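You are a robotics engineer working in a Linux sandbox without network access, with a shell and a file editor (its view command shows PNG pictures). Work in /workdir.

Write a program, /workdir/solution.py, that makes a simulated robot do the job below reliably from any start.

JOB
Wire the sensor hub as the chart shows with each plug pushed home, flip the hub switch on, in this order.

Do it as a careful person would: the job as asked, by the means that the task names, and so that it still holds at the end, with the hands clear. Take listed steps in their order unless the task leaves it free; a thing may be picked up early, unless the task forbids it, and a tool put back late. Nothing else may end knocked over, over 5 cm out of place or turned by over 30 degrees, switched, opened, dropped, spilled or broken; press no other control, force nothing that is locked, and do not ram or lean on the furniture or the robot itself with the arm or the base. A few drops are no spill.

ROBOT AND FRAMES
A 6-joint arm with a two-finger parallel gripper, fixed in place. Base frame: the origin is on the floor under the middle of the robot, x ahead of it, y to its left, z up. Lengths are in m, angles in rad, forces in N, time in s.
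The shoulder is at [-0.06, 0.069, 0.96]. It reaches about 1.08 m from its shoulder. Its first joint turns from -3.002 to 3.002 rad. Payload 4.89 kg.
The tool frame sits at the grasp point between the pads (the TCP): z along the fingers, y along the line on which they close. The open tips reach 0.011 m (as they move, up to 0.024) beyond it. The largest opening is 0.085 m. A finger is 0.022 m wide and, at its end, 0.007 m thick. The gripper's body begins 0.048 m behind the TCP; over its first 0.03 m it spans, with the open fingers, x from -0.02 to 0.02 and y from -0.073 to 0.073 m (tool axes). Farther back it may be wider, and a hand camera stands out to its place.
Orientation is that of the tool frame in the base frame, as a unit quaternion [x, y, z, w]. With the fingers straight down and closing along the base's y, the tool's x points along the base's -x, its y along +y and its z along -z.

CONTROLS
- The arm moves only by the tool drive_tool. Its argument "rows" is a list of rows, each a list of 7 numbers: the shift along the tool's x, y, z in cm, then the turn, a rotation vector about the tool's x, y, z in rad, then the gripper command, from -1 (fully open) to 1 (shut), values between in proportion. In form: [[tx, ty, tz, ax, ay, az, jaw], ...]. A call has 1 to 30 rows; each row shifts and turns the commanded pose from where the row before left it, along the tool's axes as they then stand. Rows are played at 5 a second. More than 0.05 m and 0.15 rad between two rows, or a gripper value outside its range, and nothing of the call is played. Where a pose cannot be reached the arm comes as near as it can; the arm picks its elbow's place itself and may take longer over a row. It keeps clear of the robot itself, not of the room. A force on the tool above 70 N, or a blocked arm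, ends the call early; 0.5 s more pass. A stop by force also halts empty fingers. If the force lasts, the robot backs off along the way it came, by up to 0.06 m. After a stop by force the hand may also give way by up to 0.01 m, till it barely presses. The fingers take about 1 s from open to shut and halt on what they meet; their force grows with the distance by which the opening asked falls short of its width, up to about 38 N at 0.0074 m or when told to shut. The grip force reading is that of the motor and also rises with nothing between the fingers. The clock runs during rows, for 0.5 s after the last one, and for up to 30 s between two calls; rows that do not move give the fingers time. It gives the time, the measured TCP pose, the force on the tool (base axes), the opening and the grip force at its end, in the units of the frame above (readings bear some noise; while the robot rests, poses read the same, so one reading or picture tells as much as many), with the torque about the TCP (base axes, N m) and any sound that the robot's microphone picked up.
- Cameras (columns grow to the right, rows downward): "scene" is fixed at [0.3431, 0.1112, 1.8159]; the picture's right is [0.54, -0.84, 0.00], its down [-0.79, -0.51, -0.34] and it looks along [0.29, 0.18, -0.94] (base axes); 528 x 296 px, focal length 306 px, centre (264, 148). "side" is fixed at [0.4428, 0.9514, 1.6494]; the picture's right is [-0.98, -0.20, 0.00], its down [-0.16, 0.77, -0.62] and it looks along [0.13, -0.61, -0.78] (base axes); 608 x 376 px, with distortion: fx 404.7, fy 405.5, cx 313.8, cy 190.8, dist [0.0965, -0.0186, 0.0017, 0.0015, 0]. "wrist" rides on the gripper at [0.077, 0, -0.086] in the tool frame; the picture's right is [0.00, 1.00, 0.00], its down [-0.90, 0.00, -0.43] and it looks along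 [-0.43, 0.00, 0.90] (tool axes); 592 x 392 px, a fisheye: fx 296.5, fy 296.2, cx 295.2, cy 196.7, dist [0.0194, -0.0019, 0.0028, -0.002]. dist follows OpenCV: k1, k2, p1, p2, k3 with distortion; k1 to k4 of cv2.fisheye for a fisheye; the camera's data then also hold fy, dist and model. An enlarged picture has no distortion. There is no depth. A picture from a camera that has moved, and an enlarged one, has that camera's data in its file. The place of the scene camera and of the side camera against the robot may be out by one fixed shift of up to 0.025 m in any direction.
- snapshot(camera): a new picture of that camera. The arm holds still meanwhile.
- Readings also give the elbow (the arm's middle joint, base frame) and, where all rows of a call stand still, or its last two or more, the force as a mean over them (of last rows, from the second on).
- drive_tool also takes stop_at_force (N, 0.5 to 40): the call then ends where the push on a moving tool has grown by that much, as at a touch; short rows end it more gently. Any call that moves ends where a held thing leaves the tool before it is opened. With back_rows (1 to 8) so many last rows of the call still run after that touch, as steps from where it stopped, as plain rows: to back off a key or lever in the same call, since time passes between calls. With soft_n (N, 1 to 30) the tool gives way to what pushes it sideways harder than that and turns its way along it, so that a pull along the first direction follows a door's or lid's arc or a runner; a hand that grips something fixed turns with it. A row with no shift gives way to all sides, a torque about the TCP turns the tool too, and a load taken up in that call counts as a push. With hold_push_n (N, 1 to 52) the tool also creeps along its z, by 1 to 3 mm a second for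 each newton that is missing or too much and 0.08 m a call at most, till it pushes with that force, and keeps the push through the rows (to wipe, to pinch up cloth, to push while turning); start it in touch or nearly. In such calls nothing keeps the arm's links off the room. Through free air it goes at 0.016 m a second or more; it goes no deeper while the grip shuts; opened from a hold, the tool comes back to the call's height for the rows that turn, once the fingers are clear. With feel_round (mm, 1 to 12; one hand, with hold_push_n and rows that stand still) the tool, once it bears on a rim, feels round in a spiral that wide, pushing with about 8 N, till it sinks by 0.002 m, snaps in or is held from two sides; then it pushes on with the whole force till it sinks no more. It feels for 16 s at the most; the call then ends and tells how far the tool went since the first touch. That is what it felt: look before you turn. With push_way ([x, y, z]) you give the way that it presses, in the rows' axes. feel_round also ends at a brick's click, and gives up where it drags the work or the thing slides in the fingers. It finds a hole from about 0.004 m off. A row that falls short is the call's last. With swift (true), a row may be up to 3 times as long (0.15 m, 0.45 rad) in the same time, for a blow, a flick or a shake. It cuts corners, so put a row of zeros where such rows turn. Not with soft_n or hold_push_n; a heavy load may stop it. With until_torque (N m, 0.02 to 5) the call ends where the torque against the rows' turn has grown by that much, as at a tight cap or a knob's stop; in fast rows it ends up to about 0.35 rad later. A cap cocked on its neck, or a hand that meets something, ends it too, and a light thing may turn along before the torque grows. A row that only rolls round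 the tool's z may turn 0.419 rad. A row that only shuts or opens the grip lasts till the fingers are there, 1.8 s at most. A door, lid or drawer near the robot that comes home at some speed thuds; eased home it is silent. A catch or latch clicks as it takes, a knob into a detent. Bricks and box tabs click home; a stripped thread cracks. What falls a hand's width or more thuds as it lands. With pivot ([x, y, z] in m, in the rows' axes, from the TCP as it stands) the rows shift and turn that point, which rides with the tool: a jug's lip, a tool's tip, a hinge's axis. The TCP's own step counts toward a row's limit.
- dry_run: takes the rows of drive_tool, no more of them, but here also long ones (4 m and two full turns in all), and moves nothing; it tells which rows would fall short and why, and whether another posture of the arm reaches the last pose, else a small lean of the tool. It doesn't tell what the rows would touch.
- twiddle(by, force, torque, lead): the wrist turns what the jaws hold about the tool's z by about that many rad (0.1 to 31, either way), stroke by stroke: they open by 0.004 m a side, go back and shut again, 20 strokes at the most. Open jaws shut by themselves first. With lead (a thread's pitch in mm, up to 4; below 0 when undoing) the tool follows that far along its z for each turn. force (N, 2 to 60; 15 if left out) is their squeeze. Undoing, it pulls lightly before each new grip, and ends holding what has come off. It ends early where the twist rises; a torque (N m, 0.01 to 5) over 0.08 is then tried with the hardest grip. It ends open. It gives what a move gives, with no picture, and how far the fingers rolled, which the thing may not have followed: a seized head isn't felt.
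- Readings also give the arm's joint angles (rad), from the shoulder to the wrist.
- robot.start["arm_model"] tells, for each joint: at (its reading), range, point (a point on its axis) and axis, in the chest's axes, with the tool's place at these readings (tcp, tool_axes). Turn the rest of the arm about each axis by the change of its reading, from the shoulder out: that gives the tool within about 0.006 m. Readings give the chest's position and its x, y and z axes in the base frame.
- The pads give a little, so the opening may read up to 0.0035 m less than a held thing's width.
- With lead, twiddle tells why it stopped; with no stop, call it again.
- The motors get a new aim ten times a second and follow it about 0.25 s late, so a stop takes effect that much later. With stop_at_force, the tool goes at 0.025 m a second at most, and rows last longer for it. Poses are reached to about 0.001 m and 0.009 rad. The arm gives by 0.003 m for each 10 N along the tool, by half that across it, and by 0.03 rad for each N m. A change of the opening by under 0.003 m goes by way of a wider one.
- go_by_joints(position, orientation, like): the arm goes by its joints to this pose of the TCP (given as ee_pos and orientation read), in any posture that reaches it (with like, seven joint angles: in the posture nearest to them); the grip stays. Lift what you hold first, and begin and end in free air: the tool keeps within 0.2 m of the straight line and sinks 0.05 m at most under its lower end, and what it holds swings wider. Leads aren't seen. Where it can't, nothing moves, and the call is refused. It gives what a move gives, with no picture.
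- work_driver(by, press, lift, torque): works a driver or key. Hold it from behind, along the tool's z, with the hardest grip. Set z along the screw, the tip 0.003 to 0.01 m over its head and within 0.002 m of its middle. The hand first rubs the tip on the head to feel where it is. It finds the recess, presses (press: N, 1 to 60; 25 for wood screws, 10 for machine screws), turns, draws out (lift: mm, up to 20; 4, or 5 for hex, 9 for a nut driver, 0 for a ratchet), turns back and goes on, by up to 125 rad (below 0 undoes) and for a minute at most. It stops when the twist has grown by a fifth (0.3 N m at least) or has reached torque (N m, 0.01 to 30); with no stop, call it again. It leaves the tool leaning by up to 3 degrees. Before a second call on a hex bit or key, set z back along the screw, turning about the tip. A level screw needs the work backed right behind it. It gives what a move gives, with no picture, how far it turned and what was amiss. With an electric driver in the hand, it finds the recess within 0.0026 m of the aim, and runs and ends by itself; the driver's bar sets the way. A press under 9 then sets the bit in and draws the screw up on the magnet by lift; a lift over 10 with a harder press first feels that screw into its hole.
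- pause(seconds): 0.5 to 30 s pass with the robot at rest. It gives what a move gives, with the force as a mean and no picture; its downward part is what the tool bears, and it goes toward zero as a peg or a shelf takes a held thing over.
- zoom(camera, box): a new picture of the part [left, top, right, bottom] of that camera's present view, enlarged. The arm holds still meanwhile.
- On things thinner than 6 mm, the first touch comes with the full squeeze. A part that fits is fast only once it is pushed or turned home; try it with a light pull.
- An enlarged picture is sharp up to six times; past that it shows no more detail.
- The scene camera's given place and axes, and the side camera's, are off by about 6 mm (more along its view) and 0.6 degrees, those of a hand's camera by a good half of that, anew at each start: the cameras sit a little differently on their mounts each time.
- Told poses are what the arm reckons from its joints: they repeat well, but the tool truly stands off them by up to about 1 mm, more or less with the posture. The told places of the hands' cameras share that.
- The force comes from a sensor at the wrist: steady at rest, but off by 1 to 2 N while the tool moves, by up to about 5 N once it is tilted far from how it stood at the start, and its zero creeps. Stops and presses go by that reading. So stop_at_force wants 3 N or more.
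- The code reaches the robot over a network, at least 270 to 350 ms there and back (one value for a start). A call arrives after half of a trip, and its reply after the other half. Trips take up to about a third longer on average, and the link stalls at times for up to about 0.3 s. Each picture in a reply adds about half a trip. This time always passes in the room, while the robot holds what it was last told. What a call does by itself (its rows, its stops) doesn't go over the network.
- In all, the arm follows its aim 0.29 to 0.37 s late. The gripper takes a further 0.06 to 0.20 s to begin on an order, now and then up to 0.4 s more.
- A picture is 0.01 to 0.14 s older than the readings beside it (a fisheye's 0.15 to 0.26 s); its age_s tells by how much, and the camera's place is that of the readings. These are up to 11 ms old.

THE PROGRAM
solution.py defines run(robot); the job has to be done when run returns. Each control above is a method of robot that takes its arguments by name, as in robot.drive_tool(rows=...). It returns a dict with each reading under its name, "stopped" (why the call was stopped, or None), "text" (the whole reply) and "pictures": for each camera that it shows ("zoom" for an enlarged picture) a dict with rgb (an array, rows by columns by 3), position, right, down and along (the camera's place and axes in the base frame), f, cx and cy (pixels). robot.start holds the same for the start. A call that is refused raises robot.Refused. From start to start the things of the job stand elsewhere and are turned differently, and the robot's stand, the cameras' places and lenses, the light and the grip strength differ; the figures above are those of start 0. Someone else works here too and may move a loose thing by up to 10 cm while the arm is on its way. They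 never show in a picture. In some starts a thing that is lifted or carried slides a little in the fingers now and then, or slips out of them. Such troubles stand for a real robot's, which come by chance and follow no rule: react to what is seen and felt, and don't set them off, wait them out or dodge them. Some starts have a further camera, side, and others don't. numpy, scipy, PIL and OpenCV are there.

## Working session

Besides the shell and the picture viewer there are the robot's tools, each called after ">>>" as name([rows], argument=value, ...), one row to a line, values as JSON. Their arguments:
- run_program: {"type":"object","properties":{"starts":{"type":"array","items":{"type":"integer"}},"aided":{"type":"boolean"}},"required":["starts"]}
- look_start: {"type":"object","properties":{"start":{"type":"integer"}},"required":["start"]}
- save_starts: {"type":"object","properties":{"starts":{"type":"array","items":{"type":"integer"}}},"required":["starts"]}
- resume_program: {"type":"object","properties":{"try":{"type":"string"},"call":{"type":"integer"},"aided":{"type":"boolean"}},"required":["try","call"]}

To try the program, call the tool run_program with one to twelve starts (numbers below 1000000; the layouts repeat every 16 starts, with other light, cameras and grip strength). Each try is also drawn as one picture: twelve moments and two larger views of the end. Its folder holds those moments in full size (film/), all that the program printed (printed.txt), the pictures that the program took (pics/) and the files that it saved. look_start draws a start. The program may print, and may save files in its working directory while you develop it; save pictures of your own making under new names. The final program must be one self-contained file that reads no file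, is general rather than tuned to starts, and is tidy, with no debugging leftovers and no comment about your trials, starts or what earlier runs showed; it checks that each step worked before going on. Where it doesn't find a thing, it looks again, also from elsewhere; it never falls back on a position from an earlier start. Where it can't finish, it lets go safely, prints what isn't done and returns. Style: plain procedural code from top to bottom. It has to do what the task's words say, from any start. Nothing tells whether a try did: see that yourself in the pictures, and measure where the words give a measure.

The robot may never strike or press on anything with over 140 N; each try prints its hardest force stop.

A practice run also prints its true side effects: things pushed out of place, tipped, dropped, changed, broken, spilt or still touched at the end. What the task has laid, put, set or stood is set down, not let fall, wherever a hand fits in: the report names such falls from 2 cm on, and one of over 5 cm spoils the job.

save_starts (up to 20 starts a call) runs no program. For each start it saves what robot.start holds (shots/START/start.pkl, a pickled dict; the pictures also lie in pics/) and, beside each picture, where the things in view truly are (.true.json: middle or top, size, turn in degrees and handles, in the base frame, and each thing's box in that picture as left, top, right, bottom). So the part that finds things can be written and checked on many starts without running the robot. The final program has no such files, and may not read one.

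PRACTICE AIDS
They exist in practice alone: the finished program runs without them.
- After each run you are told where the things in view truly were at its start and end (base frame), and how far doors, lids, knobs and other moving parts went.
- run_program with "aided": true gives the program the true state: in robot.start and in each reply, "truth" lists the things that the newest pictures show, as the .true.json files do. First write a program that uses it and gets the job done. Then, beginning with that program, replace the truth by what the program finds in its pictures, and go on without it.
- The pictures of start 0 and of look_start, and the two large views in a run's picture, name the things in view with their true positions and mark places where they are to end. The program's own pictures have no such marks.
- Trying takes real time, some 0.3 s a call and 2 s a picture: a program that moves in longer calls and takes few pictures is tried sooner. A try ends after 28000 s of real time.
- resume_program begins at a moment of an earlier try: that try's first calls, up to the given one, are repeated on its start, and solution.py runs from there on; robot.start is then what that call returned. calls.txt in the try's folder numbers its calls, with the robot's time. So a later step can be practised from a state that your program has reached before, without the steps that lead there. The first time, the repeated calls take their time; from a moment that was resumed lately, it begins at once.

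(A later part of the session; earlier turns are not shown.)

```bash
cd /workdir; cat dev/parts/p4.py
```

```text
# ---------------------------------------------------------------- choosing a hold

def obstacle_points(cell):
    """Points on the faces of the row, on what stands on top of it and on the plugs in their sockets."""
    along = np.arange(cell["sockets"][0] - 0.035, cell["sockets"][-1] + 0.035, 0.01)
    profile = [(0.0, z) for z in np.linspace(0.01, BOX_HEIGHT, 6)] + [(0.018, 0.10), (0.018, TOPPER_HEIGHT)]
    points = [(x, y, z) for x, z in profile for y in along]
    for y in cell["plugged"]:
        points += [(-x, y + side * BODY_HALF_WIDTH, SOCKET_HEIGHT + BODY_HALF_WIDTH)
                   for x in (0.0, 0.01, 0.02, 0.03) for side in (-1, 1)]
        points += [(-x, y, SOCKET_HEIGHT) for x in (0.04, 0.05)]
    return np.array(points)


def hand_fits(cell, obstacles, position, axes, opening, margin):
    """Whether the hand reaches this pose and, come along its fingers, keeps clear of the obstacle points."""
    x, y, z = ((obstacles - position) @ axes).T
    height = TIP_REACH - z
    half = opening / 2
    across = np.interp(height, [0, 0.0375, 0.052, 0.095], [half + FINGER_THICKNESS, half + 0.015, half + 0.032, 0.066])
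    depth = np.select([height < 0.042, height < 0.10], [PAD_HALF_WIDTH, 0.019], 0.04)
    fingers = (height > -margin) & (np.abs(y) < across + margin) & (np.abs(x) < depth + margin)
    camera = (height > 0.085) & (np.abs(y) < 0.04) & (x > 0) & (x < 0.105)
    return in_reach(cell, position - 0.01 * axes[:, 2], axes) and not (fingers | camera).any()


def clutter_at(bench, colour, point, yaw, half_width, opening):
    """What is in the way of fingers round a thing at this point: a cost, and whether they come down on a cable."""
    along, across = np.mgrid[-0.012:0.0121:0.001, -0.027:0.0271:0.001]
    points = point + along[..., None] * heading(yaw) + across[..., None] * heading(yaw + 90)
    outside = np.abs(across) > half_width + 0.003
    jaws, tips, fingers = (np.abs(across) < opening / 2 + width for width in (0.002, FINGER_THICKNESS + 0.001, 0.014))
    thick = on_map(bench, bench["thick"], points)
    thin = on_map(bench, bench["things"] & ~bench["thick"], points)
    foreign = sum(on_map(bench, mask, points) for other, mask in bench["cables"].items() if other != colour)
    care = 1 if half_width > CABLE_RADIUS else 4
    cost = 60 * thick[tips & outside].mean() + 5 * care * thick[fingers & outside].mean() + 40 * foreign[jaws].mean()
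    cost += care * (2 * thin[tips & outside].mean() + 3 * thin[jaws & outside].mean())
    return cost, thin[tips & outside].mean() > 0.02


def hand_pose(cell, obstacles, point, yaw, pitch, opening, floor):
    """A pose for taking hold round a point, its tips over the floor, rolled as little as the obstacles allow."""
    corners = np.array([(x * PAD_HALF_WIDTH, y * (opening / 2 + FINGER_THICKNESS), TIP_REACH)
                        for x in (-1, 1) for y in (-1, 1)])
    for roll in sorted(range(-24, 25, 4), key=abs):
        axes = turn(heading(yaw), roll) @ hand_axes(yaw, pitch)
        position = point - GRIP_DEPTH * axes[:, 2]
        short = max(floor - (position + corners @ axes.T)[:, 2].min(), 0) / -axes[2, 2]
        position -= short * axes[:, 2]
        if short < 0.0075 and hand_fits(cell, obstacles, position, axes, opening, 0.003):
            return {"position": position, "axes": axes, "yaw": yaw, "point": point, "opening": opening,
                    "cost": abs(roll) / 12 + 100 * short + 2.5 * repeats(cell, point)}
    return None


def repeats(cell, point):
    """How often the fingers have gone to this point, or near it, already."""
    return sum(np.exp(-np.sum((point - other) ** 2) / 0.012 ** 2) for other in cell["tried"])


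def wrist_yaws(cell, point, yaw, lean):
    """The ways in which the wrist can take up a yaw, or nearly."""
    least, most = yaw_limits(cell, point, hand_axes(yaw, lean))
    return [np.clip(way, least, most) for way in wrapped(yaw) + np.array([-360, 0, 360]) if least - 13 < way < most + 13]


def body_holds(cell, plug, socket, middle_yaw):
    """The holds on a plug's body. Those that are ready serve for plugging in, the others to lay it out anew."""
    obstacles = obstacle_points(cell)
    home = np.array([-BODY_HALF_LENGTH, socket, SOCKET_HEIGHT])
    holds = []
    for offset in (-0.003, -0.006, 0.0, 0.004, 0.009, 0.014, -0.014, -0.020):
        point = plug["middle"] + offset * plug_axes(plug["yaw"], plug["pitch"])[:, 0]
        clutter, on_cable = clutter_at(plug["bench"], plug["colour"], point, plug["yaw"],
                                       BODY_HALF_WIDTH, GRASP_OPENING)
        for way, lean in ((1, LEAN), (1, 5), (1, 25), (-1, 0), (-1, LEAN)):
            tilt = np.clip(lean + way * plug["pitch"], -25, 35)
            lean = tilt - way * plug["pitch"]
            grip = (offset * X - GRIP_DEPTH * hand_axes(0, lean)[:, 2])
            ready = way > 0 and abs(offset + 0.003) < 0.004 and 0 < lean < 30 and in_reach(
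                cell, home + grip, hand_axes(0, lean))
            for yaw in wrist_yaws(cell, point, plug["yaw"] + 90 * (1 - way), tilt):
                hold = hand_pose(cell, obstacles, point, yaw, tilt, GRASP_OPENING, 0.004 if on_cable else 0.001)
                if hold:
                    hold["cost"] += clutter + 40 * abs(offset + 0.004) + abs(lean - LEAN) / 15
                    hold["cost"] += (abs(yaw - middle_yaw) > 180) + (0 if ready else 3.5)
                    holds.append({**hold, "ready": ready, "lean": lean, "grip": grip, "way": way,
                                  "widths": (LEAST_WIDTH if ready else CABLE_RADIUS,
                                             FLAT_WIDTH if on_cable else CORNER_WIDTH)})
    return holds


def cable_holds(cell, bench, colour, track, best):
    """The holds along a cable's track, the cheaper the nearer they are to its best point."""
    obstacles = obstacle_points(cell)
    holds = []
    for k, (point, yaw) in enumerate(track):
        for opening, extra in ((GRASP_OPENING, 0.0), (NARROW_OPENING, 0.7)):
            hold = hand_pose(cell, obstacles, point, wrapped(2 * yaw) / 2, 0, opening, 0.0)
            if hold and hold["position"][2] < TIP_REACH + 0.002:
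                clutter, _ = clutter_at(bench, colour, point, yaw, CABLE_RADIUS, opening)
                hold["cost"] += 4.5 + extra + clutter + 0.3 * abs(k - best)
                holds.append({**hold, "ready": False, "way": 0, "widths": (0.0015, 0.006)})
    return holds


def cheapest(holds):
    return min(holds, key=lambda hold: hold["cost"], default=None)


# ---------------------------------------------------------------- choosing the next step

def hanging_line(cell, colour):
    """Points along where a lead lies, seen from above, once both its plugs are in."""
    right, left = cell["wiring"][colour]
    depth = 0.04 + np.sqrt((LEAD_LENGTH / 2 - 0.015) ** 2 - ((left - right) / 2) ** 2)
    part = np.sin(np.linspace(-np.pi / 2, np.pi / 2, 60))
    x = -0.04 - (depth - 0.04) * (1 - part ** 2)
    return np.column_stack([x, (right + left) / 2 + part * (left - right) / 2, 0 * x])


def back_way(pair):
    """The sign of y in which a loose lead's bend lies from its plugs."""
    return -np.sign(sum(heading(plug["yaw"])[1] for plug in pair))


def parking_lane(plugs, pair):
    """The x along which a lead is drawn back: its own near the sockets if that is free, or else further out."""
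    x, y, _ = np.mean([plug["middle"] for plug in pair], 0)
    behind = [plug["middle"][0] for plug in plugs
              if plug["colour"] != pair[0]["colour"] and back_way(pair) * (plug["middle"][1] - y) > 0]
    return min(x, -0.07) if x > -0.12 and max(behind, default=-1) < -0.13 else np.clip(x, -0.19, -0.17)


def room_needed(cell, pair, lane, line, gap):
    """How far along y to draw a lead back so that another won't come to lie on its plugs along this line.

    A lead whose sockets are behind it must also come out from under the other, or it would hook round it.
    """
    back = back_way(pair)
    x, y, _ = np.mean([plug["middle"] for plug in pair], 0)
    behind = back * (np.mean(cell["wiring"][pair[0]["colour"]]) - y) > 0
    most = np.clip(PARKING_REACH - back * (y - np.mean(cell["sockets"])), 0, 0.3)
    for shift in np.arange(0, most, 0.01):
        moved = np.array([(lane - x) * min(shift / 0.25, 1), back * shift, 0.0])
        ways = np.vstack([line - plug["middle"] * [1, 1, 0] - moved for plug in pair])
        blocked = behind and ((np.abs(ways[:, 0]) < gap) & (back * ways[:, 1] > 0)).any()
        if np.linalg.norm(ways, axis=1).min() > gap and not blocked:
            return shift
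    return most if most > 0.04 else 0.0


def leads_in_the_way(cell, plugs, colour, line):
    """The loose leads on whose plugs a lead would come to lie: their plugs, and where to draw them back."""
    found = []
    for other in COLOURS:
        pair = [plug for plug in plugs if plug["colour"] == other]
        if other != colour and len(pair) == 2:
            lane = parking_lane(plugs, pair)
            least, ample = (room_needed(cell, pair, lane, line, gap) for gap in (0.03, 0.05))
            if least:
                found.append((pair, lane, back_way(pair) * min(ample, least + 0.04)))
    return sorted(found, key=lambda lead: -abs(lead[2]))


def next_lead(cell, plugs):
    """A lead that is begun comes first, then those that lie near the sockets, from the left.

    A lead waits while plugs lie before its sockets. One that has made way already goes before it must do so again.
    """
    drawn = {colour for colour, reason in cell["drawn"] if not free_sockets(cell, reason)}

    def cost(colour):
        own = [plug["middle"][0] for plug in plugs if plug["colour"] == colour]
        free = free_sockets(cell, colour)
        delay = 0.5 * cell["setbacks"].count(colour)
        if len(free) == 1 or not own:
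            return delay + (-5 if len(free) == 1 else 15)
        others = [plug["middle"] for plug in plugs if plug["colour"] != colour]
        before = sum(np.exp(-((y - socket) / 0.09) ** 2) * np.clip(1 + x / 0.17, 0, 1)
                     for x, y, _ in others for socket in free)
        again = sum(pair[0]["colour"] in drawn
                    for pair, _, _ in leads_in_the_way(cell, plugs, colour, hanging_line(cell, colour)))
        return (delay + 3 * (2 - len(own)) - 20 * np.mean(own) - 4 * np.mean(free) + 2.5 * before
                + 6 * again - 2 * (colour in drawn))

    return min((colour for colour in COLOURS if free_sockets(cell, colour)), key=cost)


def next_plug(cell, pair):
    """The plug of a lead to take next, its socket, and the middle of the yaws from which it turns without a loop.

    The left plug goes to the left socket. The one with the longer way goes first: that opens the lead's
    bend and draws its twin after it, towards the sockets and away from the bench's edge.
    """
    right, left = cell["wiring"][pair[0]["colour"]]
    free = free_sockets(cell, pair[0]["colour"])
    if len(free) == 1:
        return pair[0], free[0], 110 if free[0] == left else -110
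    leftwards = sum(heading(plug["yaw"] + 90) for plug in pair)
    pair = sorted(pair, key=lambda plug: plug["middle"] @ leftwards)
    if np.mean([plug["middle"][1] for plug in pair]) < (right + left) / 2:
        return pair[-1], left, 0
    return pair[0], right, 0


# ---------------------------------------------------------------- handling plugs

def heard(cell, sound):
    return any(sound in line for line in cell["heard"])


def holds_body(cell):
    return LEAST_WIDTH < cell["reading"]["width"] < CORNER_WIDTH


def let_go(cell):
    """Opens the fingers a little and draws them back along their own way."""
    width = cell["reading"]["width"]
    set_opening(cell, max(min(width + 0.009, GRASP_OPENING), width + 0.003))
    shift_by(cell, -0.04 * tool_pose(cell)[1][:, 2], 8, stop_at_force=SNAG_FORCE)
    rest(cell)


def nudge_aside(cell, opening):
    """Opens the fingers on what they have come down on, which pushes it aside, and resets them."""
    forward = tool_pose(cell)[1][:, 2]
    shift_by(cell, 0.002 * forward, 2)
    cell["opening"] = opening + SPREAD
    shift_by(cell, 0.001 * forward, 4)
    shift_by(cell, -0.012 * forward, 2)
    cell["opening"] = opening
    rest(cell, 3)


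def take(cell, hold):
    """Closes the fingers at a hold. Tells whether they have what they went for."""
    position, axes, opening = hold["position"], hold["axes"], hold["opening"]
    cell["tried"].append(hold["point"])
    travel(cell, position - 0.045 * axes[:, 2], hold["yaw"], axes, opening)
    room = hand_fits(cell, obstacle_points(cell), position, axes, opening + SPREAD, 0.002)
    for nudges_left in (2, 1, 0):
        move(cell, (position, axes), step=0.005, stop_at_force=8)
        short = tool_pose(cell)[0][2] - position[2]
        if not (nudges_left and room and 0.003 < short < 0.013):
            break
        nudge_aside(cell, opening)
    if short < 0.005:
        set_opening(cell, SHUT)
        rest(cell)
        if hold["widths"][0] < cell["reading"]["width"] < hold["widths"][1]:
            return True
    let_go(cell)
    return False


def set_down(cell):
    """Lowers what the fingers hold to the bench and leaves it there."""
    position, axes = tool_pose(cell)
    move(cell, (position * [1, 1, 0] + (TIP_REACH + 0.004) * Z, axes), step=0.005, stop_at_force=5)
    let_go(cell)


def pull_through(cell, poses):
    """Takes what is held from pose to pose. Where its lead snags, it goes back a little. Tells whether it got there."""
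    path = [tool_pose(cell)[0]]
    poses = [(within_reach(cell, position, axes), axes) for position, axes in poses]
    if move(cell, *poses, step=0.015, stop_at_force=SNAG_FORCE):
        return True
    position, axes = tool_pose(cell)
    path = np.vstack([np.linspace(start, end, 20) for start, end in zip(path + [p for p, _ in poses], [p for p, _ in poses])])
    done = path[:np.linalg.norm(path - position, axis=1).argmin() + 1]
    earlier = [point for point in done if np.linalg.norm(point - position) > 0.04]
    move(cell, (earlier[-1] if earlier else path[0], axes), step=0.015, stop_at_force=SNAG_FORCE)
    return False


def carry(cell, hold, goal, yaw, axes, height):
    """Takes what is held to a pose: first low, out from under other leads, then turning at the given height."""
    start = tool_pose(cell)[0]
    low = min(height, CARRY_HEIGHT)
    poses = []
    for along, inward, turned, z in ((0, 0, 0, low - 0.02), (0.22, 0.6, 0, low), (0.45, 1, 0.25, height),
                                     (0.65, 1, 0.6, height), (0.9, 1, 1, height), (1, 1, 1, goal[2])):
        x, y, _ = start + (goal - start) * [inward, along, 0]
        poses.append((np.array([x, y, max(z, start[2])]), between(hold["axes"], hold["yaw"], axes, yaw, turned)))
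    return pull_through(cell, poses)


def drag(cell, hold, goal, yaw):
    """Takes what is held low over the bench to a new place and leaves it there."""
    start, axes = tool_pose(cell)
    low = max(start[2], TIP_REACH)
    pull_through(cell, [(np.append(start[:2] + part * (goal[:2] - start[:2]), low + lift),
                         between(axes, hold["yaw"], hand_axes(yaw), yaw, part))
                        for part, lift in ((0, 0.012), (0.3, 0.022), (1, 0.022))])
    set_down(cell)


def draw_back(cell, pair, lane, shift):
    """Draws a whole lead along the bench by its cable, held near its bend."""
    colour = pair[0]["colour"]
    middle = np.mean([plug["middle"] - 0.11 * heading(plug["yaw"]) for plug in pair], 0) * [1, 1, 0]
    bench = bench_map(look_at(cell, middle, 0.38 * Z, SURVEY_BOX), middle, 0.2)
    hold = cheapest([hold for plug in loose_plugs(cell, bench, [colour])
                     for hold in cable_holds(cell, bench, colour, loose_track(plug, 18)[2:], 14)
                     if in_reach(cell, hold["position"] + 0.6 * shift * Y, hold["axes"])])
    if hold and take(cell, hold):
        aside = np.clip(lane - hold["point"][0], -0.7 * abs(shift), 0.7 * abs(shift))
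        drag(cell, hold, hold["point"] + [aside, shift, 0], 90 * np.sign(hold["yaw"]))


def lay_out(cell, plug, hold):
    """Takes a plug, or draws it by its cable, to a clear spot where the hand gets at it better."""
    bench, colour = plug["bench"], plug["colour"]
    crowd = bench["thick"] | ~bench["top"] | (bench["things"] & ~closed(bench["colours"][colour], 2))
    crowd = cv2.GaussianBlur(crowd.astype(np.float32), (0, 0), 14)
    shifts = np.array([length * heading(way) for length in (0.05, 0.07, 0.09, 0.11) for way in range(0, 360, 20)])
    spots, goals = plug["middle"] + shifts, hold["point"] + shifts
    costs = 5 * on_map(bench, crowd, spots) + 10 * np.abs(spots[:, 0] + 0.14) + 5 * np.linalg.norm(shifts, axis=1)
    costs += 10 * (goals[:, 0] > LANE) + 30 * np.maximum(-0.24 - goals[:, 0], 0)
    costs += [10 * (not in_reach(cell, goal, hand_axes())) for goal in goals]
    away = hold["point"] - plug["middle"]
    for y in set(cell["wiring"][colour]) & set(cell["plugged"]):
        tether = 0.85 * (LEAD_LENGTH - np.linalg.norm(away))
        costs += 30 * np.maximum(np.linalg.norm(goals - seated_boot(y), axis=1) - tether, 0)
    if not hold["way"]:
        trailing = np.interp(np.linalg.norm(away), [0.05, 0.10], [0.3, 2.5])
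        costs -= trailing * shifts @ away / np.linalg.norm(shifts, axis=1) / np.linalg.norm(away)
    twist = np.clip(-wrapped(plug["yaw"]), -45, 45) if hold["way"] else 0
    drag(cell, hold, goals[costs.argmin()], np.clip(hold["yaw"] + twist, -130, 130))


def haul_in(cell, hold, socket, tether):
    """Lifts a lead that hangs over the bench's edge and lays it down along the bench."""
    boot, start = seated_boot(socket), hold["position"]
    side = 1 if start[1] < socket else -1
    poses = []
    for x, aside, z, twist in ((-0.18, -0.02, 0.14, 0), (-0.04, 0.03, 0.24, 10), (-0.06, 0.13, 0.17, 30),
                               (-0.09, 0.17, 0.06, 45)):
        way = np.array([x, start[1] + side * aside, z]) - boot
        way *= min(tether / np.linalg.norm(way), 1)
        poses.append((boot + way, hand_axes(hold["yaw"] + side * twist)))
    pull_through(cell, poses)
    set_down(cell)


def fetch(cell, colour):
    """Follows a lead from its socket and draws its hidden or hanging plug out onto the open bench."""
    socket, = set(cell["wiring"][colour]) & set(cell["plugged"])
    bench, track = seated_track(cell, colour, socket)
    hold = cheapest(cable_holds(cell, bench, colour, track[:11:-1], 1))
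    if hold and take(cell, hold):
        end, yaw = track[-1]
        if on_map(bench, bench["top"], end[None] - 0.025 * X)[0] < 0.5:
            steps = np.argmin([np.linalg.norm(point - hold["point"]) for point, _ in track])
            haul_in(cell, hold, socket, 0.0085 * steps)
        else:
            lay_out(cell, {"colour": colour, "middle": end - PLUG_HALF_LENGTH * heading(yaw), "bench": bench}, hold)


def line_up(cell, pose, hole):
    """Lines the held plug up with a hole, as level as the hand has room for. Tells whether that worked."""
    position, axes = tool_pose(cell)
    pin = pose[:3] + (PLUG_HALF_LENGTH - 0.003) * plug_axes(0, pose[3])[:, 0]
    obstacles = obstacle_points(cell)
    for left_over in (0, 3, -3, 6, -6, 9, -9):
        level = turn(Y, pose[3] - left_over)
        home = hole + (PIN_LENGTH - 0.003) * X + level @ (position - pin)
        if hand_fits(cell, obstacles, home, level @ axes, 2 * BODY_HALF_WIDTH, 0.001):
            return move(cell, (home - (PIN_LENGTH + 0.004) * X, level @ axes), step=0.01)
    return False


def push_home(cell):
    """Pushes the lined-up plug in, feeling for the hole if the pin meets its rim."""
    before = len(cell["heard"])
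    shift_by(cell, (PIN_LENGTH + 0.010) * X, 8, stop_at_force=PUSH_FORCE)
    if not any("snap" in line for line in cell["heard"][before:]) and holds_body(cell):
        way = [float(value) for value in X @ tool_pose(cell)[1]]
        drive(cell, [np.zeros(6)] * 5, hold_push_n=PUSH_FORCE, feel_round=4, push_way=way)
    return any("snap" in line for line in cell["heard"][before:])


def plug_in(cell, colour, hold, socket):
    """Carries the held plug to its socket and pushes it home, or else lays it down again."""
    axes = hand_axes(0, hold["lean"])
    lane = np.array([LANE, socket, CARRY_HEIGHT])
    front = np.array([-PLUG_HALF_LENGTH - 0.028, socket, SOCKET_HEIGHT])
    swings = len(free_sockets(cell, colour)) == 2
    if carry(cell, hold, lane, 0, axes, SWING_HEIGHT if swings else CARRY_HEIGHT):
        for _ in range(3):
            move(cell, (front + hold["grip"], axes), step=0.015)
            if not holds_body(cell):
                break
            view = look(cell, HAND_BOX)
            pose = plug_seen(view, colour, np.append(front, 0), [0.012, 0.002, 0.009, 25])
            if pose is None or not line_up(cell, pose, hole_seen(view, socket)):
                break
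            if push_home(cell):
                cell["plugged"][socket] = colour
                let_go(cell)
                return True
            shift_by(cell, -0.02 * X, 3)
            rest(cell)
        move(cell, (lane - 0.02 * X, hand_axes(0, 5)), step=0.015)
    set_down(cell)
    return False


def check_socket(cell, socket):
    """Looks whether a plug still sits home. One that has crept out is pushed in again."""
    colour = cell["plugged"].pop(socket)
    home = np.array([-BODY_HALF_LENGTH, socket, SOCKET_HEIGHT])
    for aside in (0.0, 0.015, -0.015):
        view = look_at(cell, home, [-0.10, aside, 0.17], SOCKET_BOX)
        pose = plug_seen(view, colour, np.append(home - 0.005 * X, 0), [0.008, 0.003, 0, 0])
        if pose is not None and pose[0] > home[0] - 0.0025:
            cell["plugged"][socket] = colour
            return
        if pose is not None:
            axes = hand_axes(0, LEAN)
            hold = {"position": pose[:3] - GRIP_DEPTH * axes[:, 2], "axes": axes, "yaw": 0, "point": pose[:3]}
            if take(cell, {**hold, "opening": GRASP_OPENING, "widths": (LEAST_WIDTH, CORNER_WIDTH)}):
                shift_by(cell, (home[0] - pose[0] + 0.006) * X, 6, stop_at_force=PUSH_FORCE)
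                let_go(cell)


def make_room(cell, plugs, colour, line):
    """Draws back one lead that is in the way of this line, or first one that is in that lead's way.

    Tells whether there was one.
    """
    for pair, lane, shift in leads_in_the_way(cell, plugs, colour, line):
        other = pair[0]["colour"]
        if cell["drawn"].count((other, colour)) < 2:
            start = np.array([lane, pair[0]["middle"][1] + shift, 0.0])
            parked = np.linspace(start, start + np.sign(shift) * 0.55 * LEAD_LENGTH * Y, 30)
            if not make_room(cell, [plug for plug in plugs if plug["colour"] != colour], other, parked):
                cell["drawn"].append((other, colour))
                draw_back(cell, pair, lane, shift)
            return True
    return False


def work_on(cell, colour, pair):
    """Plugs in one plug of a lead, or else brings it to where it is easier to take. Tells whether it went in."""
    hold = None
    if pair:
        rough, socket, middle_yaw = next_plug(cell, pair)
        plug = close_look(cell, rough)
        holds = body_holds(cell, plug, socket, middle_yaw) if plug else []
        if plug or len(free_sockets(cell, colour)) == 2:
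            plug = plug or rough
            holds += cable_holds(cell, plug["bench"], colour, loose_track(plug, 14)[1:], 1)
        hold = cheapest(holds)
    if len(free_sockets(cell, colour)) == 1 and (hold is None or hold["cost"] > 11):
        fetch(cell, colour)
    elif hold and take(cell, hold):
        if hold["ready"]:
            return plug_in(cell, colour, hold, socket)
        lay_out(cell, plug, hold)
    return False


def wire_up(cell):
    """Plugs in lead after lead until a look at each socket finds its plug home."""
    for attempt in range(MOST_ATTEMPTS):
        if heard(cell, "pop") or len(cell["plugged"]) == SOCKET_COUNT:
            cell["heard"].clear()
            for socket in sorted(cell["plugged"]):
                check_socket(cell, socket)
        missing = [colour for colour in COLOURS if free_sockets(cell, colour)]
        if not missing:
            return
        aside = 0.04 * (attempt % 3 - 1)
        plugs = survey(cell, missing, STATIONS[1:-1] + aside)
        if any(sum(plug["colour"] == colour for plug in plugs) < 2 == len(free_sockets(cell, colour))
               for colour in missing):
            plugs = survey(cell, missing, STATIONS - aside)
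        colour = next_lead(cell, plugs)
        if len(free_sockets(cell, colour)) == 2 and make_room(cell, plugs, colour, hanging_line(cell, colour)):
            continue
        if not work_on(cell, colour, [plug for plug in plugs if plug["colour"] == colour]):
            cell["setbacks"].append(colour)
    raise Trouble("not all leads are plugged in")
```

```bash
cd /workdir; cat dev/parts/p3.py dev/parts/p5.py
```

```text
# ---------------------------------------------------------------- finding plugs

def bench_map(view, middle, reach):
    """The bench round a point as seen from above: where each colour is, and any other thing."""
    corner = [middle[0] - reach, middle[1] - reach, BODY_HALF_WIDTH]
    points = sheet_points(corner, X, Y, 2 * reach, 2 * reach, MAP_STEP)
    picture = cv2.GaussianBlur(view["rgb"], (0, 0), 0.8)
    picture[max(int(view["centre"][1] + FINGER_SLOPE * view["f"]), 0):] = 0
    rgb = sample(view, points, picture)
    red, blue = chroma(rgb)
    in_front = points[..., 0] < -0.002
    bench = opened(is_bench(rgb), 3) & in_front
    if not bench.any():
        return None
    tint = np.median(red[bench])
    bench &= red < 0.7 * tint
    whole = blobs(closed(bench, 10), 1)[0]
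    outline = cv2.convexHull(np.argwhere(whole)[:, ::-1].astype(np.int32))
    top = cv2.erode(cv2.fillConvexPoly(np.zeros(bench.shape, np.uint8), outline, 1), disc(1)) > 0
    nearest = ndimage.distance_transform_edt(~(bench & top), return_distances=False, return_indices=True)
    light = np.log(rgb.sum(-1) + 18.0)
    light -= cv2.GaussianBlur(light[tuple(nearest)], (0, 0), 6)
    colours = {colour: mask & in_front for colour, mask in hues(rgb).items()}
    strong = np.any(list(colours.values()), 0)
    grey = top & ~strong & (red > 0.5 * tint)
    colours["white"] = grey & (light > 0.2)
    dark = (light < -0.3) & (red > 0.65 * tint) & (np.hypot(red, blue) < 0.45) & (rgb.max(-1) > 0)
    return {"view": view, "points": points, "top": top, "colours": colours, "dark": dark,
            "things": grey | strong, "thick": opened(grey | strong, 4),
            "cables": {colour: opened(mask, 1) for colour, mask in colours.items()}}


def on_map(bench, image, points):
    """The values of one of a bench map's images where these points show in it."""
    flat = slide_to(bench["view"], points, 2, BODY_HALF_WIDTH) - bench["points"][0, 0]
    return ndimage.map_coordinates(image, np.moveaxis(flat[..., 1::-1] / MAP_STEP, -1, 0), float, order=1)


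def plug_pattern():
    """Points round a plug whose pin is at +x, with weights for its own colour, for dark and for any thing."""
    y, x = np.mgrid[-14:15, -40:41] * MAP_STEP
    body = (np.abs(x) < BODY_HALF_LENGTH) & (np.abs(y) < BODY_HALF_WIDTH)
    axis = np.abs(y) < 0.0035
    rim = (np.abs(x) < BODY_HALF_LENGTH + 0.006) & ~body & ~axis
    pin, boot = (axis & (side * x > 0.017) & (side * x < 0.026) for side in (1, -1))
    tail = (np.abs(y) < 0.0015) & (x < -0.029)
    parts = ([(body, 0.6), (rim, -0.4), (tail, 0.12), (boot, -0.2)], [(boot, 0.3), (pin, -0.08)],
             [(pin, 0.1)])
    weights = np.dstack([sum(part * weight / part.sum() for part, weight in layer) for layer in parts])
    return np.dstack([x, y, 0 * x]), weights.astype(np.float32)


def plug_layers(bench, colour):
    layers = np.dstack([bench["colours"][colour], bench["dark"], bench["things"]])
    return cv2.GaussianBlur(layers.astype(np.float32), (0, 0), 1)


def best_match(layers, spot, reach):
    """The best match of the plug's pattern within reach of a pixel: score, pixel and yaw."""
    _, weights = plug_pattern()
    half = np.array(weights.shape[1::-1]) // 2 + reach
    matches = []
    for yaw in range(-180, 180, 4):
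        frame = turn(Z, yaw)[:2, :2]
        patch = cv2.warpAffine(layers, np.column_stack([frame, spot - frame @ half]), (2 * half + 1).tolist(),
                               flags=cv2.INTER_LINEAR | cv2.WARP_INVERSE_MAP)
        _, score, _, place = cv2.minMaxLoc(cv2.matchTemplate(patch, weights, cv2.TM_CCORR))
        matches.append((score, spot + frame @ (np.array(place) - reach), yaw))
    return max(matches, key=lambda match: match[0])


def plugs_on(bench, colour):
    """The plugs of one colour on a bench map, each with its middle, its pin's yaw and a score."""
    layers = plug_layers(bench, colour)
    searched = np.ones(layers.shape[:2], np.float32)
    plugs = []
    for _ in range(8):
        density = cv2.GaussianBlur(layers[..., 0], (0, 0), 6) * searched
        _, peak, _, spot = cv2.minMaxLoc(density)
        if peak < 0.45:
            break
        score, pixel, yaw = best_match(layers, np.array(spot), 16)
        if score < PLUG_SCORE:
            cv2.circle(searched, spot, 18, 0, -1)
            continue
        middle = bench["points"][0, 0] + np.append(pixel * MAP_STEP, 0)
        x, y, _ = np.moveaxis((bench["points"] - middle) @ turn(Z, yaw), -1, 0)
        layers[(np.abs(x) < PLUG_HALF_LENGTH) & (np.abs(y) < BODY_HALF_WIDTH + 0.001)] = 0
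        plugs.append({"colour": colour, "middle": middle, "yaw": yaw, "pitch": 0, "score": score, "bench": bench})
    return plugs


def loose_plugs(cell, bench, colours):
    """The plugs on a bench map, without those in sockets."""
    if bench is None:
        return []
    taken = [slide_to(bench["view"], np.array([-BODY_HALF_LENGTH, y, SOCKET_HEIGHT]), 2, BODY_HALF_WIDTH)
             for y in cell["plugged"]]
    return [plug for colour in colours for plug in plugs_on(bench, colour)
            if all(np.linalg.norm(plug["middle"] - place) > 0.018 for place in taken)]


def survey(cell, colours, stations):
    """Looks down from stations along the row for loose plugs of these colours, at most as many as are missing."""
    stations = np.mean(cell["sockets"]) + stations
    if tool_pose(cell)[0][1] > stations[1]:
        stations = stations[::-1]
    seen = []
    for y in stations:
        view = look_at(cell, [-0.145, y, 0.0], 0.38 * Z, SURVEY_BOX)
        seen += loose_plugs(cell, bench_map(view, [-0.16, y], 0.25), colours)

    def slant(plug):
        return np.linalg.norm((plug["middle"] - plug["bench"]["view"]["position"])[:2])

    plugs = []
    for plug in sorted(seen, key=lambda plug: 0.7 * slant(plug) - plug["score"]):
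        same = [other for other in plugs if other["colour"] == plug["colour"]]
        apart = [0.012 if other["bench"] is plug["bench"] else 0.026 for other in same]
        if len(same) < len(free_sockets(cell, plug["colour"])) and all(
                np.linalg.norm(plug["middle"] - other["middle"]) > least for other, least in zip(same, apart)):
            plugs.append(plug)
    return plugs


def free_sockets(cell, colour):
    return [y for y in cell["wiring"][colour] if y not in cell["plugged"]]


def plug_axes(yaw, pitch):
    return turn(Z, yaw) @ turn(Y, -pitch)


def close_look(cell, plug):
    """Finds a plug again from close above, and its height and pitch from a second view. Or gives None."""
    target = plug["middle"] * [1, 1, 0]
    first = bench_map(look_at(cell, target, [-0.01, 0.0, 0.29], CLOSE_BOX), target, 0.13)
    plug = min(loose_plugs(cell, first, [plug["colour"]]), default=None,
               key=lambda other: np.linalg.norm(other["middle"] - target))
    if plug is None or np.linalg.norm(plug["middle"] - target) > 0.03:
        return None
    eye = first["view"]["position"]
    offset = eye - target + [-0.06, -0.13 if target[1] > -0.1 else 0.13, -0.03]
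    second = bench_map(look_at(cell, target, offset, CLOSE_BOX), target, 0.08)
    if second is None:
        return None
    points, weights = plug_pattern()
    maps = [(bench, plug_layers(bench, plug["colour"])) for bench in (first, second)]

    def mismatch(pose):
        spots = pose[:3] / 1000 + points @ plug_axes(*2 * pose[3:]).T
        return -sum((on_map(bench, layers[..., k], spots) * weights[..., k]).sum()
                    for bench, layers in maps for k in range(3)) / 2

    line = plug["middle"] - eye
    start = min((np.array([*1000 * (eye + line * (z - eye[2]) / line[2]), plug["yaw"] / 2, pitch / 2])
                 for z in np.arange(0.0075, 0.05, 0.004) for pitch in (-24, -12, 0, 12, 24)), key=mismatch)
    fit = minimize(mismatch, start, method="Nelder-Mead",
                   options={"initial_simplex": start + 2 * np.eye(6, 5), "xatol": 0.1, "fatol": 0.001})
    if -fit.fun < PLUG_SCORE:
        return None
    middle = np.append(fit.x[:2] / 1000, max(fit.x[2] / 1000 - 0.0015, BODY_HALF_WIDTH))
    steepest = np.degrees(np.arcsin(min((middle[2] - BODY_HALF_WIDTH) / BODY_HALF_LENGTH, 0.6)))
    return {**plug, "middle": middle, "yaw": 2 * fit.x[3], "pitch": np.clip(2 * fit.x[4], -steepest, steepest),
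            "score": -fit.fun}


def cable_track(bench, colour, boot, yaw, steps):
    """Follows a cable from a plug's boot, 1 cm a step, to its end or to the bench's edge.

    Gives points on it, each with the yaw back towards that plug.
    """
    own = cv2.GaussianBlur(bench["colours"][colour].astype(np.float32), (0, 0), 1.5)
    evidence = np.maximum(own, 0.45 * bench["things"]) - 0.45
    turns = np.arange(-30, 31, 6)
    paths, yaws, scores = slide_to(bench["view"], boot, 2, CABLE_RADIUS)[None, None], np.array([[yaw]]), np.zeros(1)
    best = (0.0, [])
    for _ in range(steps):
        ways = np.radians(yaws[:, -1:] + turns)
        ways = 0.01 * np.stack([np.cos(ways), np.sin(ways), 0 * ways], -1)
        ends = paths[:, -1:] - ways
        gains = np.mean([on_map(bench, evidence, ends + part * ways) for part in (0, 0.33, 0.67)], 0)
        again = (np.linalg.norm(ends[:, :, None] - paths[:, None], axis=-1) < 0.0065).any(-1)
        totals = scores[:, None] + gains - again - 0.1 * (turns / 30) ** 2
        totals[on_map(bench, bench["top"], ends) < 0.5] = -np.inf
        order = np.argsort(-totals.ravel())[:np.isfinite(totals).sum()]
        if len(order) == 0:
            break
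        _, firsts = np.unique(np.round(ends.reshape(-1, 3)[order] / 0.002), axis=0, return_index=True)
        old, new = np.divmod(order[np.sort(firsts)[:120]], len(turns))
        paths = np.concatenate([paths[old], ends[old, new, None]], 1)
        yaws, scores = np.column_stack([yaws[old], yaws[old, -1] + turns[new]]), totals[old, new]
        if scores[0] > best[0]:
            best = (scores[0], list(zip(paths[0, 1:], yaws[0, 1:])))
    return best[1]


def loose_track(plug, steps):
    boot = plug["middle"] - PLUG_HALF_LENGTH * plug_axes(plug["yaw"], plug["pitch"])[:, 0]
    return cable_track(plug["bench"], plug["colour"], boot, plug["yaw"], steps)


def seated_boot(socket):
    return np.array([-BODY_HALF_LENGTH - PLUG_HALF_LENGTH, socket, SOCKET_HEIGHT])


def seated_track(cell, colour, socket):
    """Looks at the cable that leaves a socket, then again from over its middle. Gives a bench map and the track."""
    track = []
    for _ in range(2):
        y = (socket + track[-1][0][1]) / 2 if track else socket
        bench = bench_map(look_at(cell, [-0.16, y, 0.0], 0.42 * Z, SURVEY_BOX), [-0.16, y], 0.28)
        track = cable_track(bench, colour, seated_boot(socket), 0, round(LEAD_LENGTH / 0.01)) if bench else []
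    return bench, track


def plug_outline(sight):
    """Points and outward normals of a plug's outline as seen from behind and above. Its pin is at +x."""
    ahead = np.array([-sight[2], 0.0, sight[0]]) / np.hypot(sight[0], sight[2])
    edges = []

    def line(start, end, rounding, normal, count):
        edges.extend((point + rounding * normal, normal) for point in np.linspace(start, end, count))

    def arc(x, radius, rounding, sign, count):
        for angle in np.linspace(-0.9, 0.9, count):
            across, up = np.sin(angle) * Y, np.cos(angle)
            normal = sign * (across + up * ahead)
            edges.append((x * X + radius * (across + up * Z) + rounding * normal, normal))

    line([0.0117, -0.0045, 0.0042], [0.0117, 0.0045, 0.0042], 0.0033, ahead, 16)
    arc(0.0253, 0.0022, 0.0017, 1, 12)
    arc(-BODY_HALF_LENGTH, 0.0049, 0, 1, 16)
    arc(-PLUG_HALF_LENGTH, 0.0031, 0, -1, 8)
    for side in (-Y, Y):
        line(0.0042 * (side + Z) + 0.0117 * X, 0.0042 * (side + Z) - 0.0117 * X, 0.0029, side, 8)
        line(0.0042 * (side + Z) - 0.0117 * X, 0.0042 * (side - Z) - 0.0117 * X, 0.0031, side, 6)
        line(0.0046 * side - [0.0117, 0, 0.0042], 0.0052 * side - [0.0117, 0, 0.0042], 0.003, -ahead, 3)
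        line(0.0039 * side + 0.022 * X, 0.0039 * side + 0.025 * X, 0, side, 5)
        line(0.0047 * side - 0.016 * X, 0.0033 * side - 0.026 * X, 0, side, 9)
    return [np.array(part) for part in zip(*edges)]


def fit_outline(view, outline, guess, spans):
    """Searches that far round a guess (x, y, z, pitch) for the pose at which the picture changes most
    sharply across an outline. Gives the pose and that contrast."""
    points, normals = outline
    red, blue = chroma(view["rgb"])
    features = np.dstack([red, blue, 0.7 * np.log(view["rgb"].sum(-1, np.float32) + 18)])
    scale = view["f"] / np.linalg.norm(guess[:3] - view["position"])
    spans, steps = np.array(spans, float), np.array([0.001, 0.001, 0.001, 5.0])
    candidates = [(0.0, np.array(guess, float))]
    for blur, kept in ((0.0007, 8), (0.00035, 3), (0.0002, 1)):
        ranges = [np.arange(-round(span / step), round(span / step) + 1) * step for span, step in zip(spans, steps)]
        grid = np.stack(np.meshgrid(*ranges), -1)
        image = cv2.GaussianBlur(features, (0, 0), blur * scale)
        peaks = []
        for _, pose in candidates:
            poses = (pose + grid).reshape(-1, 4)
            axes = Rotation.from_rotvec(np.radians(poses[:, 3:]) * -Y).as_matrix().transpose(0, 2, 1)
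            outside, inside = (sample(view, poses[:, None, :3] + (points + gap * normals) @ axes, image)
                               for gap in (blur, -blur))
            change = np.linalg.norm(outside - inside, axis=-1)
            scores = (change / (change + 0.25)).mean(1)
            highest = ndimage.maximum_filter(scores.reshape(grid.shape[:-1]), 5).ravel()
            peaks += [(scores[k], poses[k]) for k in np.flatnonzero(scores == highest)]
        candidates = sorted(peaks, key=lambda peak: -peak[0])[:kept]
        spans, steps = np.minimum(spans, steps * [3.2, 0.8, 3.2, 1.2]), steps / 2.5
    return candidates[0][::-1]


def plug_seen(view, colour, guess, spans):
    """The pose (x, y, z, pitch) of a plug that points at the sockets, if it shows near the guess."""
    pose, score = fit_outline(view, plug_outline(guess[:3] - view["position"]), guess, spans)
    top = sheet_points([-0.009, -0.004, BODY_HALF_WIDTH], X, Y, 0.018, 0.008, 0.001)
    masks = hues(sample(view, pose[:3] + top @ plug_axes(0, pose[3]).T))
    masks["white"] = ~np.any(list(masks.values()), 0)
    return pose if score > OUTLINE_SCORE and max(masks, key=lambda name: masks[name].mean()) == colour else None


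def hole_seen(view, socket):
    """The middle of a socket's hole, corrected by this view if it shows there."""
    angles = np.linspace(0, 2 * np.pi, 48, endpoint=False)
    normals = np.outer(np.sin(angles), Y) + np.outer(np.cos(angles), Z)
    known = np.array([0.0, socket, SOCKET_HEIGHT])
    pose, score = fit_outline(view, (SOCKET_RADIUS * normals, normals), np.append(known, 0), [0, 0.003, 0.004, 0])
    return known + (pose[:3] - known) * [0, 1, 0.5] if score > 0.4 else known


def knob_seen(view):
    """The switch knob's middle and the yaw of its white mark, seen from straight above. Or None."""
    step = 0.0004
    points = sheet_points([KNOB_SETBACK - 0.05, -0.05, KNOB_HEIGHT], X, Y, 0.1, 0.1, step)
    red = chroma(sample(view, points))[0] > 0.25
    whole = closed(red, 0.003 / step)
    discs, marks = blobs(opened(whole, 0.009 / step), 1500), blobs(opened(whole & ~red, 1), 60)
    if not discs or not marks:
        return None
    middle = slide_to(view, points[discs[0]].mean(0), 2, BOX_HEIGHT + 0.006)
    mark = slide_to(view, points[marks[0]], 2, KNOB_HEIGHT + 0.01)[:, :2]
    way = np.linalg.eigh(np.cov(mark.T))[1][:, 1]
    way *= np.sign(way @ (mark.mean(0) - middle[:2]))
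    return middle, np.degrees(np.arctan2(way[1], way[0]))


# ---------------------------------------------------------------- the switch

def turn_knob(cell, middle, yaw):
    """Takes the knob by its blade and turns it to its stop at ON."""
    position, axes = middle * [1, 1, 0] + (KNOB_HEIGHT + 0.011) * Z, hand_axes(yaw)
    travel(cell, position + 0.035 * Z, yaw, axes, GRASP_OPENING)
    if move(cell, (position, axes), step=0.005, stop_at_force=8):
        set_opening(cell, SHUT)
        rest(cell)
        if abs(cell["reading"]["width"] - KNOB_THICKNESS) < 0.003:
            drive(cell, [[0, 0, 0, 0, 0, np.radians(yaw - KNOB_ON + 1) / 28]] * 28, until_torque=0.4)
    let_go(cell)


def switch_on(cell):
    """Turns the knob until a look finds its mark at ON."""
    for aside in (0.0, 0.005, -0.005, 0.01, -0.01, 0.0):
        knob = knob_seen(look_at(cell, np.array([KNOB_SETBACK, 0.0, KNOB_HEIGHT]), [-0.01, aside, 0.2], SOCKET_BOX))
        if knob and abs(knob[1] - KNOB_ON) < 7:
            return
        if knob and abs(knob[1]) < 55:
            turn_knob(cell, *knob)
    raise Trouble("the knob did not turn to ON")


# ---------------------------------------------------------------- the job

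def withdraw(cell):
    """Sets down whatever the fingers hold and takes the hand clear of the bench."""
    if cell["opening"] == SHUT:
        position, axes = tool_pose(cell)
        if position[0] < LANE:
            set_down(cell)
        else:
            let_go(cell)
    rise(cell)
    position, axes = tool_pose(cell)
    move(cell, (within_reach(cell, np.append(position[:2], max(position[2], 0.3)), axes), axes))


def run(robot):
    cell = {"robot": robot, "reading": robot.start, "opening": FULL_OPENING, "heard": [],
            "mount": np.zeros(6), "origin": np.array([0, 0, ROUGH_BENCH_HEIGHT]), "axes": np.eye(3),
            "plugged": {}, "tried": [], "setbacks": [], "drawn": []}
    try:
        find_row(cell)
        cell["sockets"], labels = measure_sockets(cell)
        cell["wiring"] = read_chart(cell, cell["sockets"], labels)
        wire_up(cell)
        switch_on(cell)
        print("The hub is wired as the chart shows and switched on.")
    except (Trouble, robot.Refused) as trouble:
        unwired = [colour for colour in COLOURS if list(cell["plugged"].values()).count(colour) < 2]
        print(f"Not done, as {trouble}. Leads not plugged in: {', '.join(unwired) or 'none'}. The hub is not on.")
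    withdraw(cell)
```

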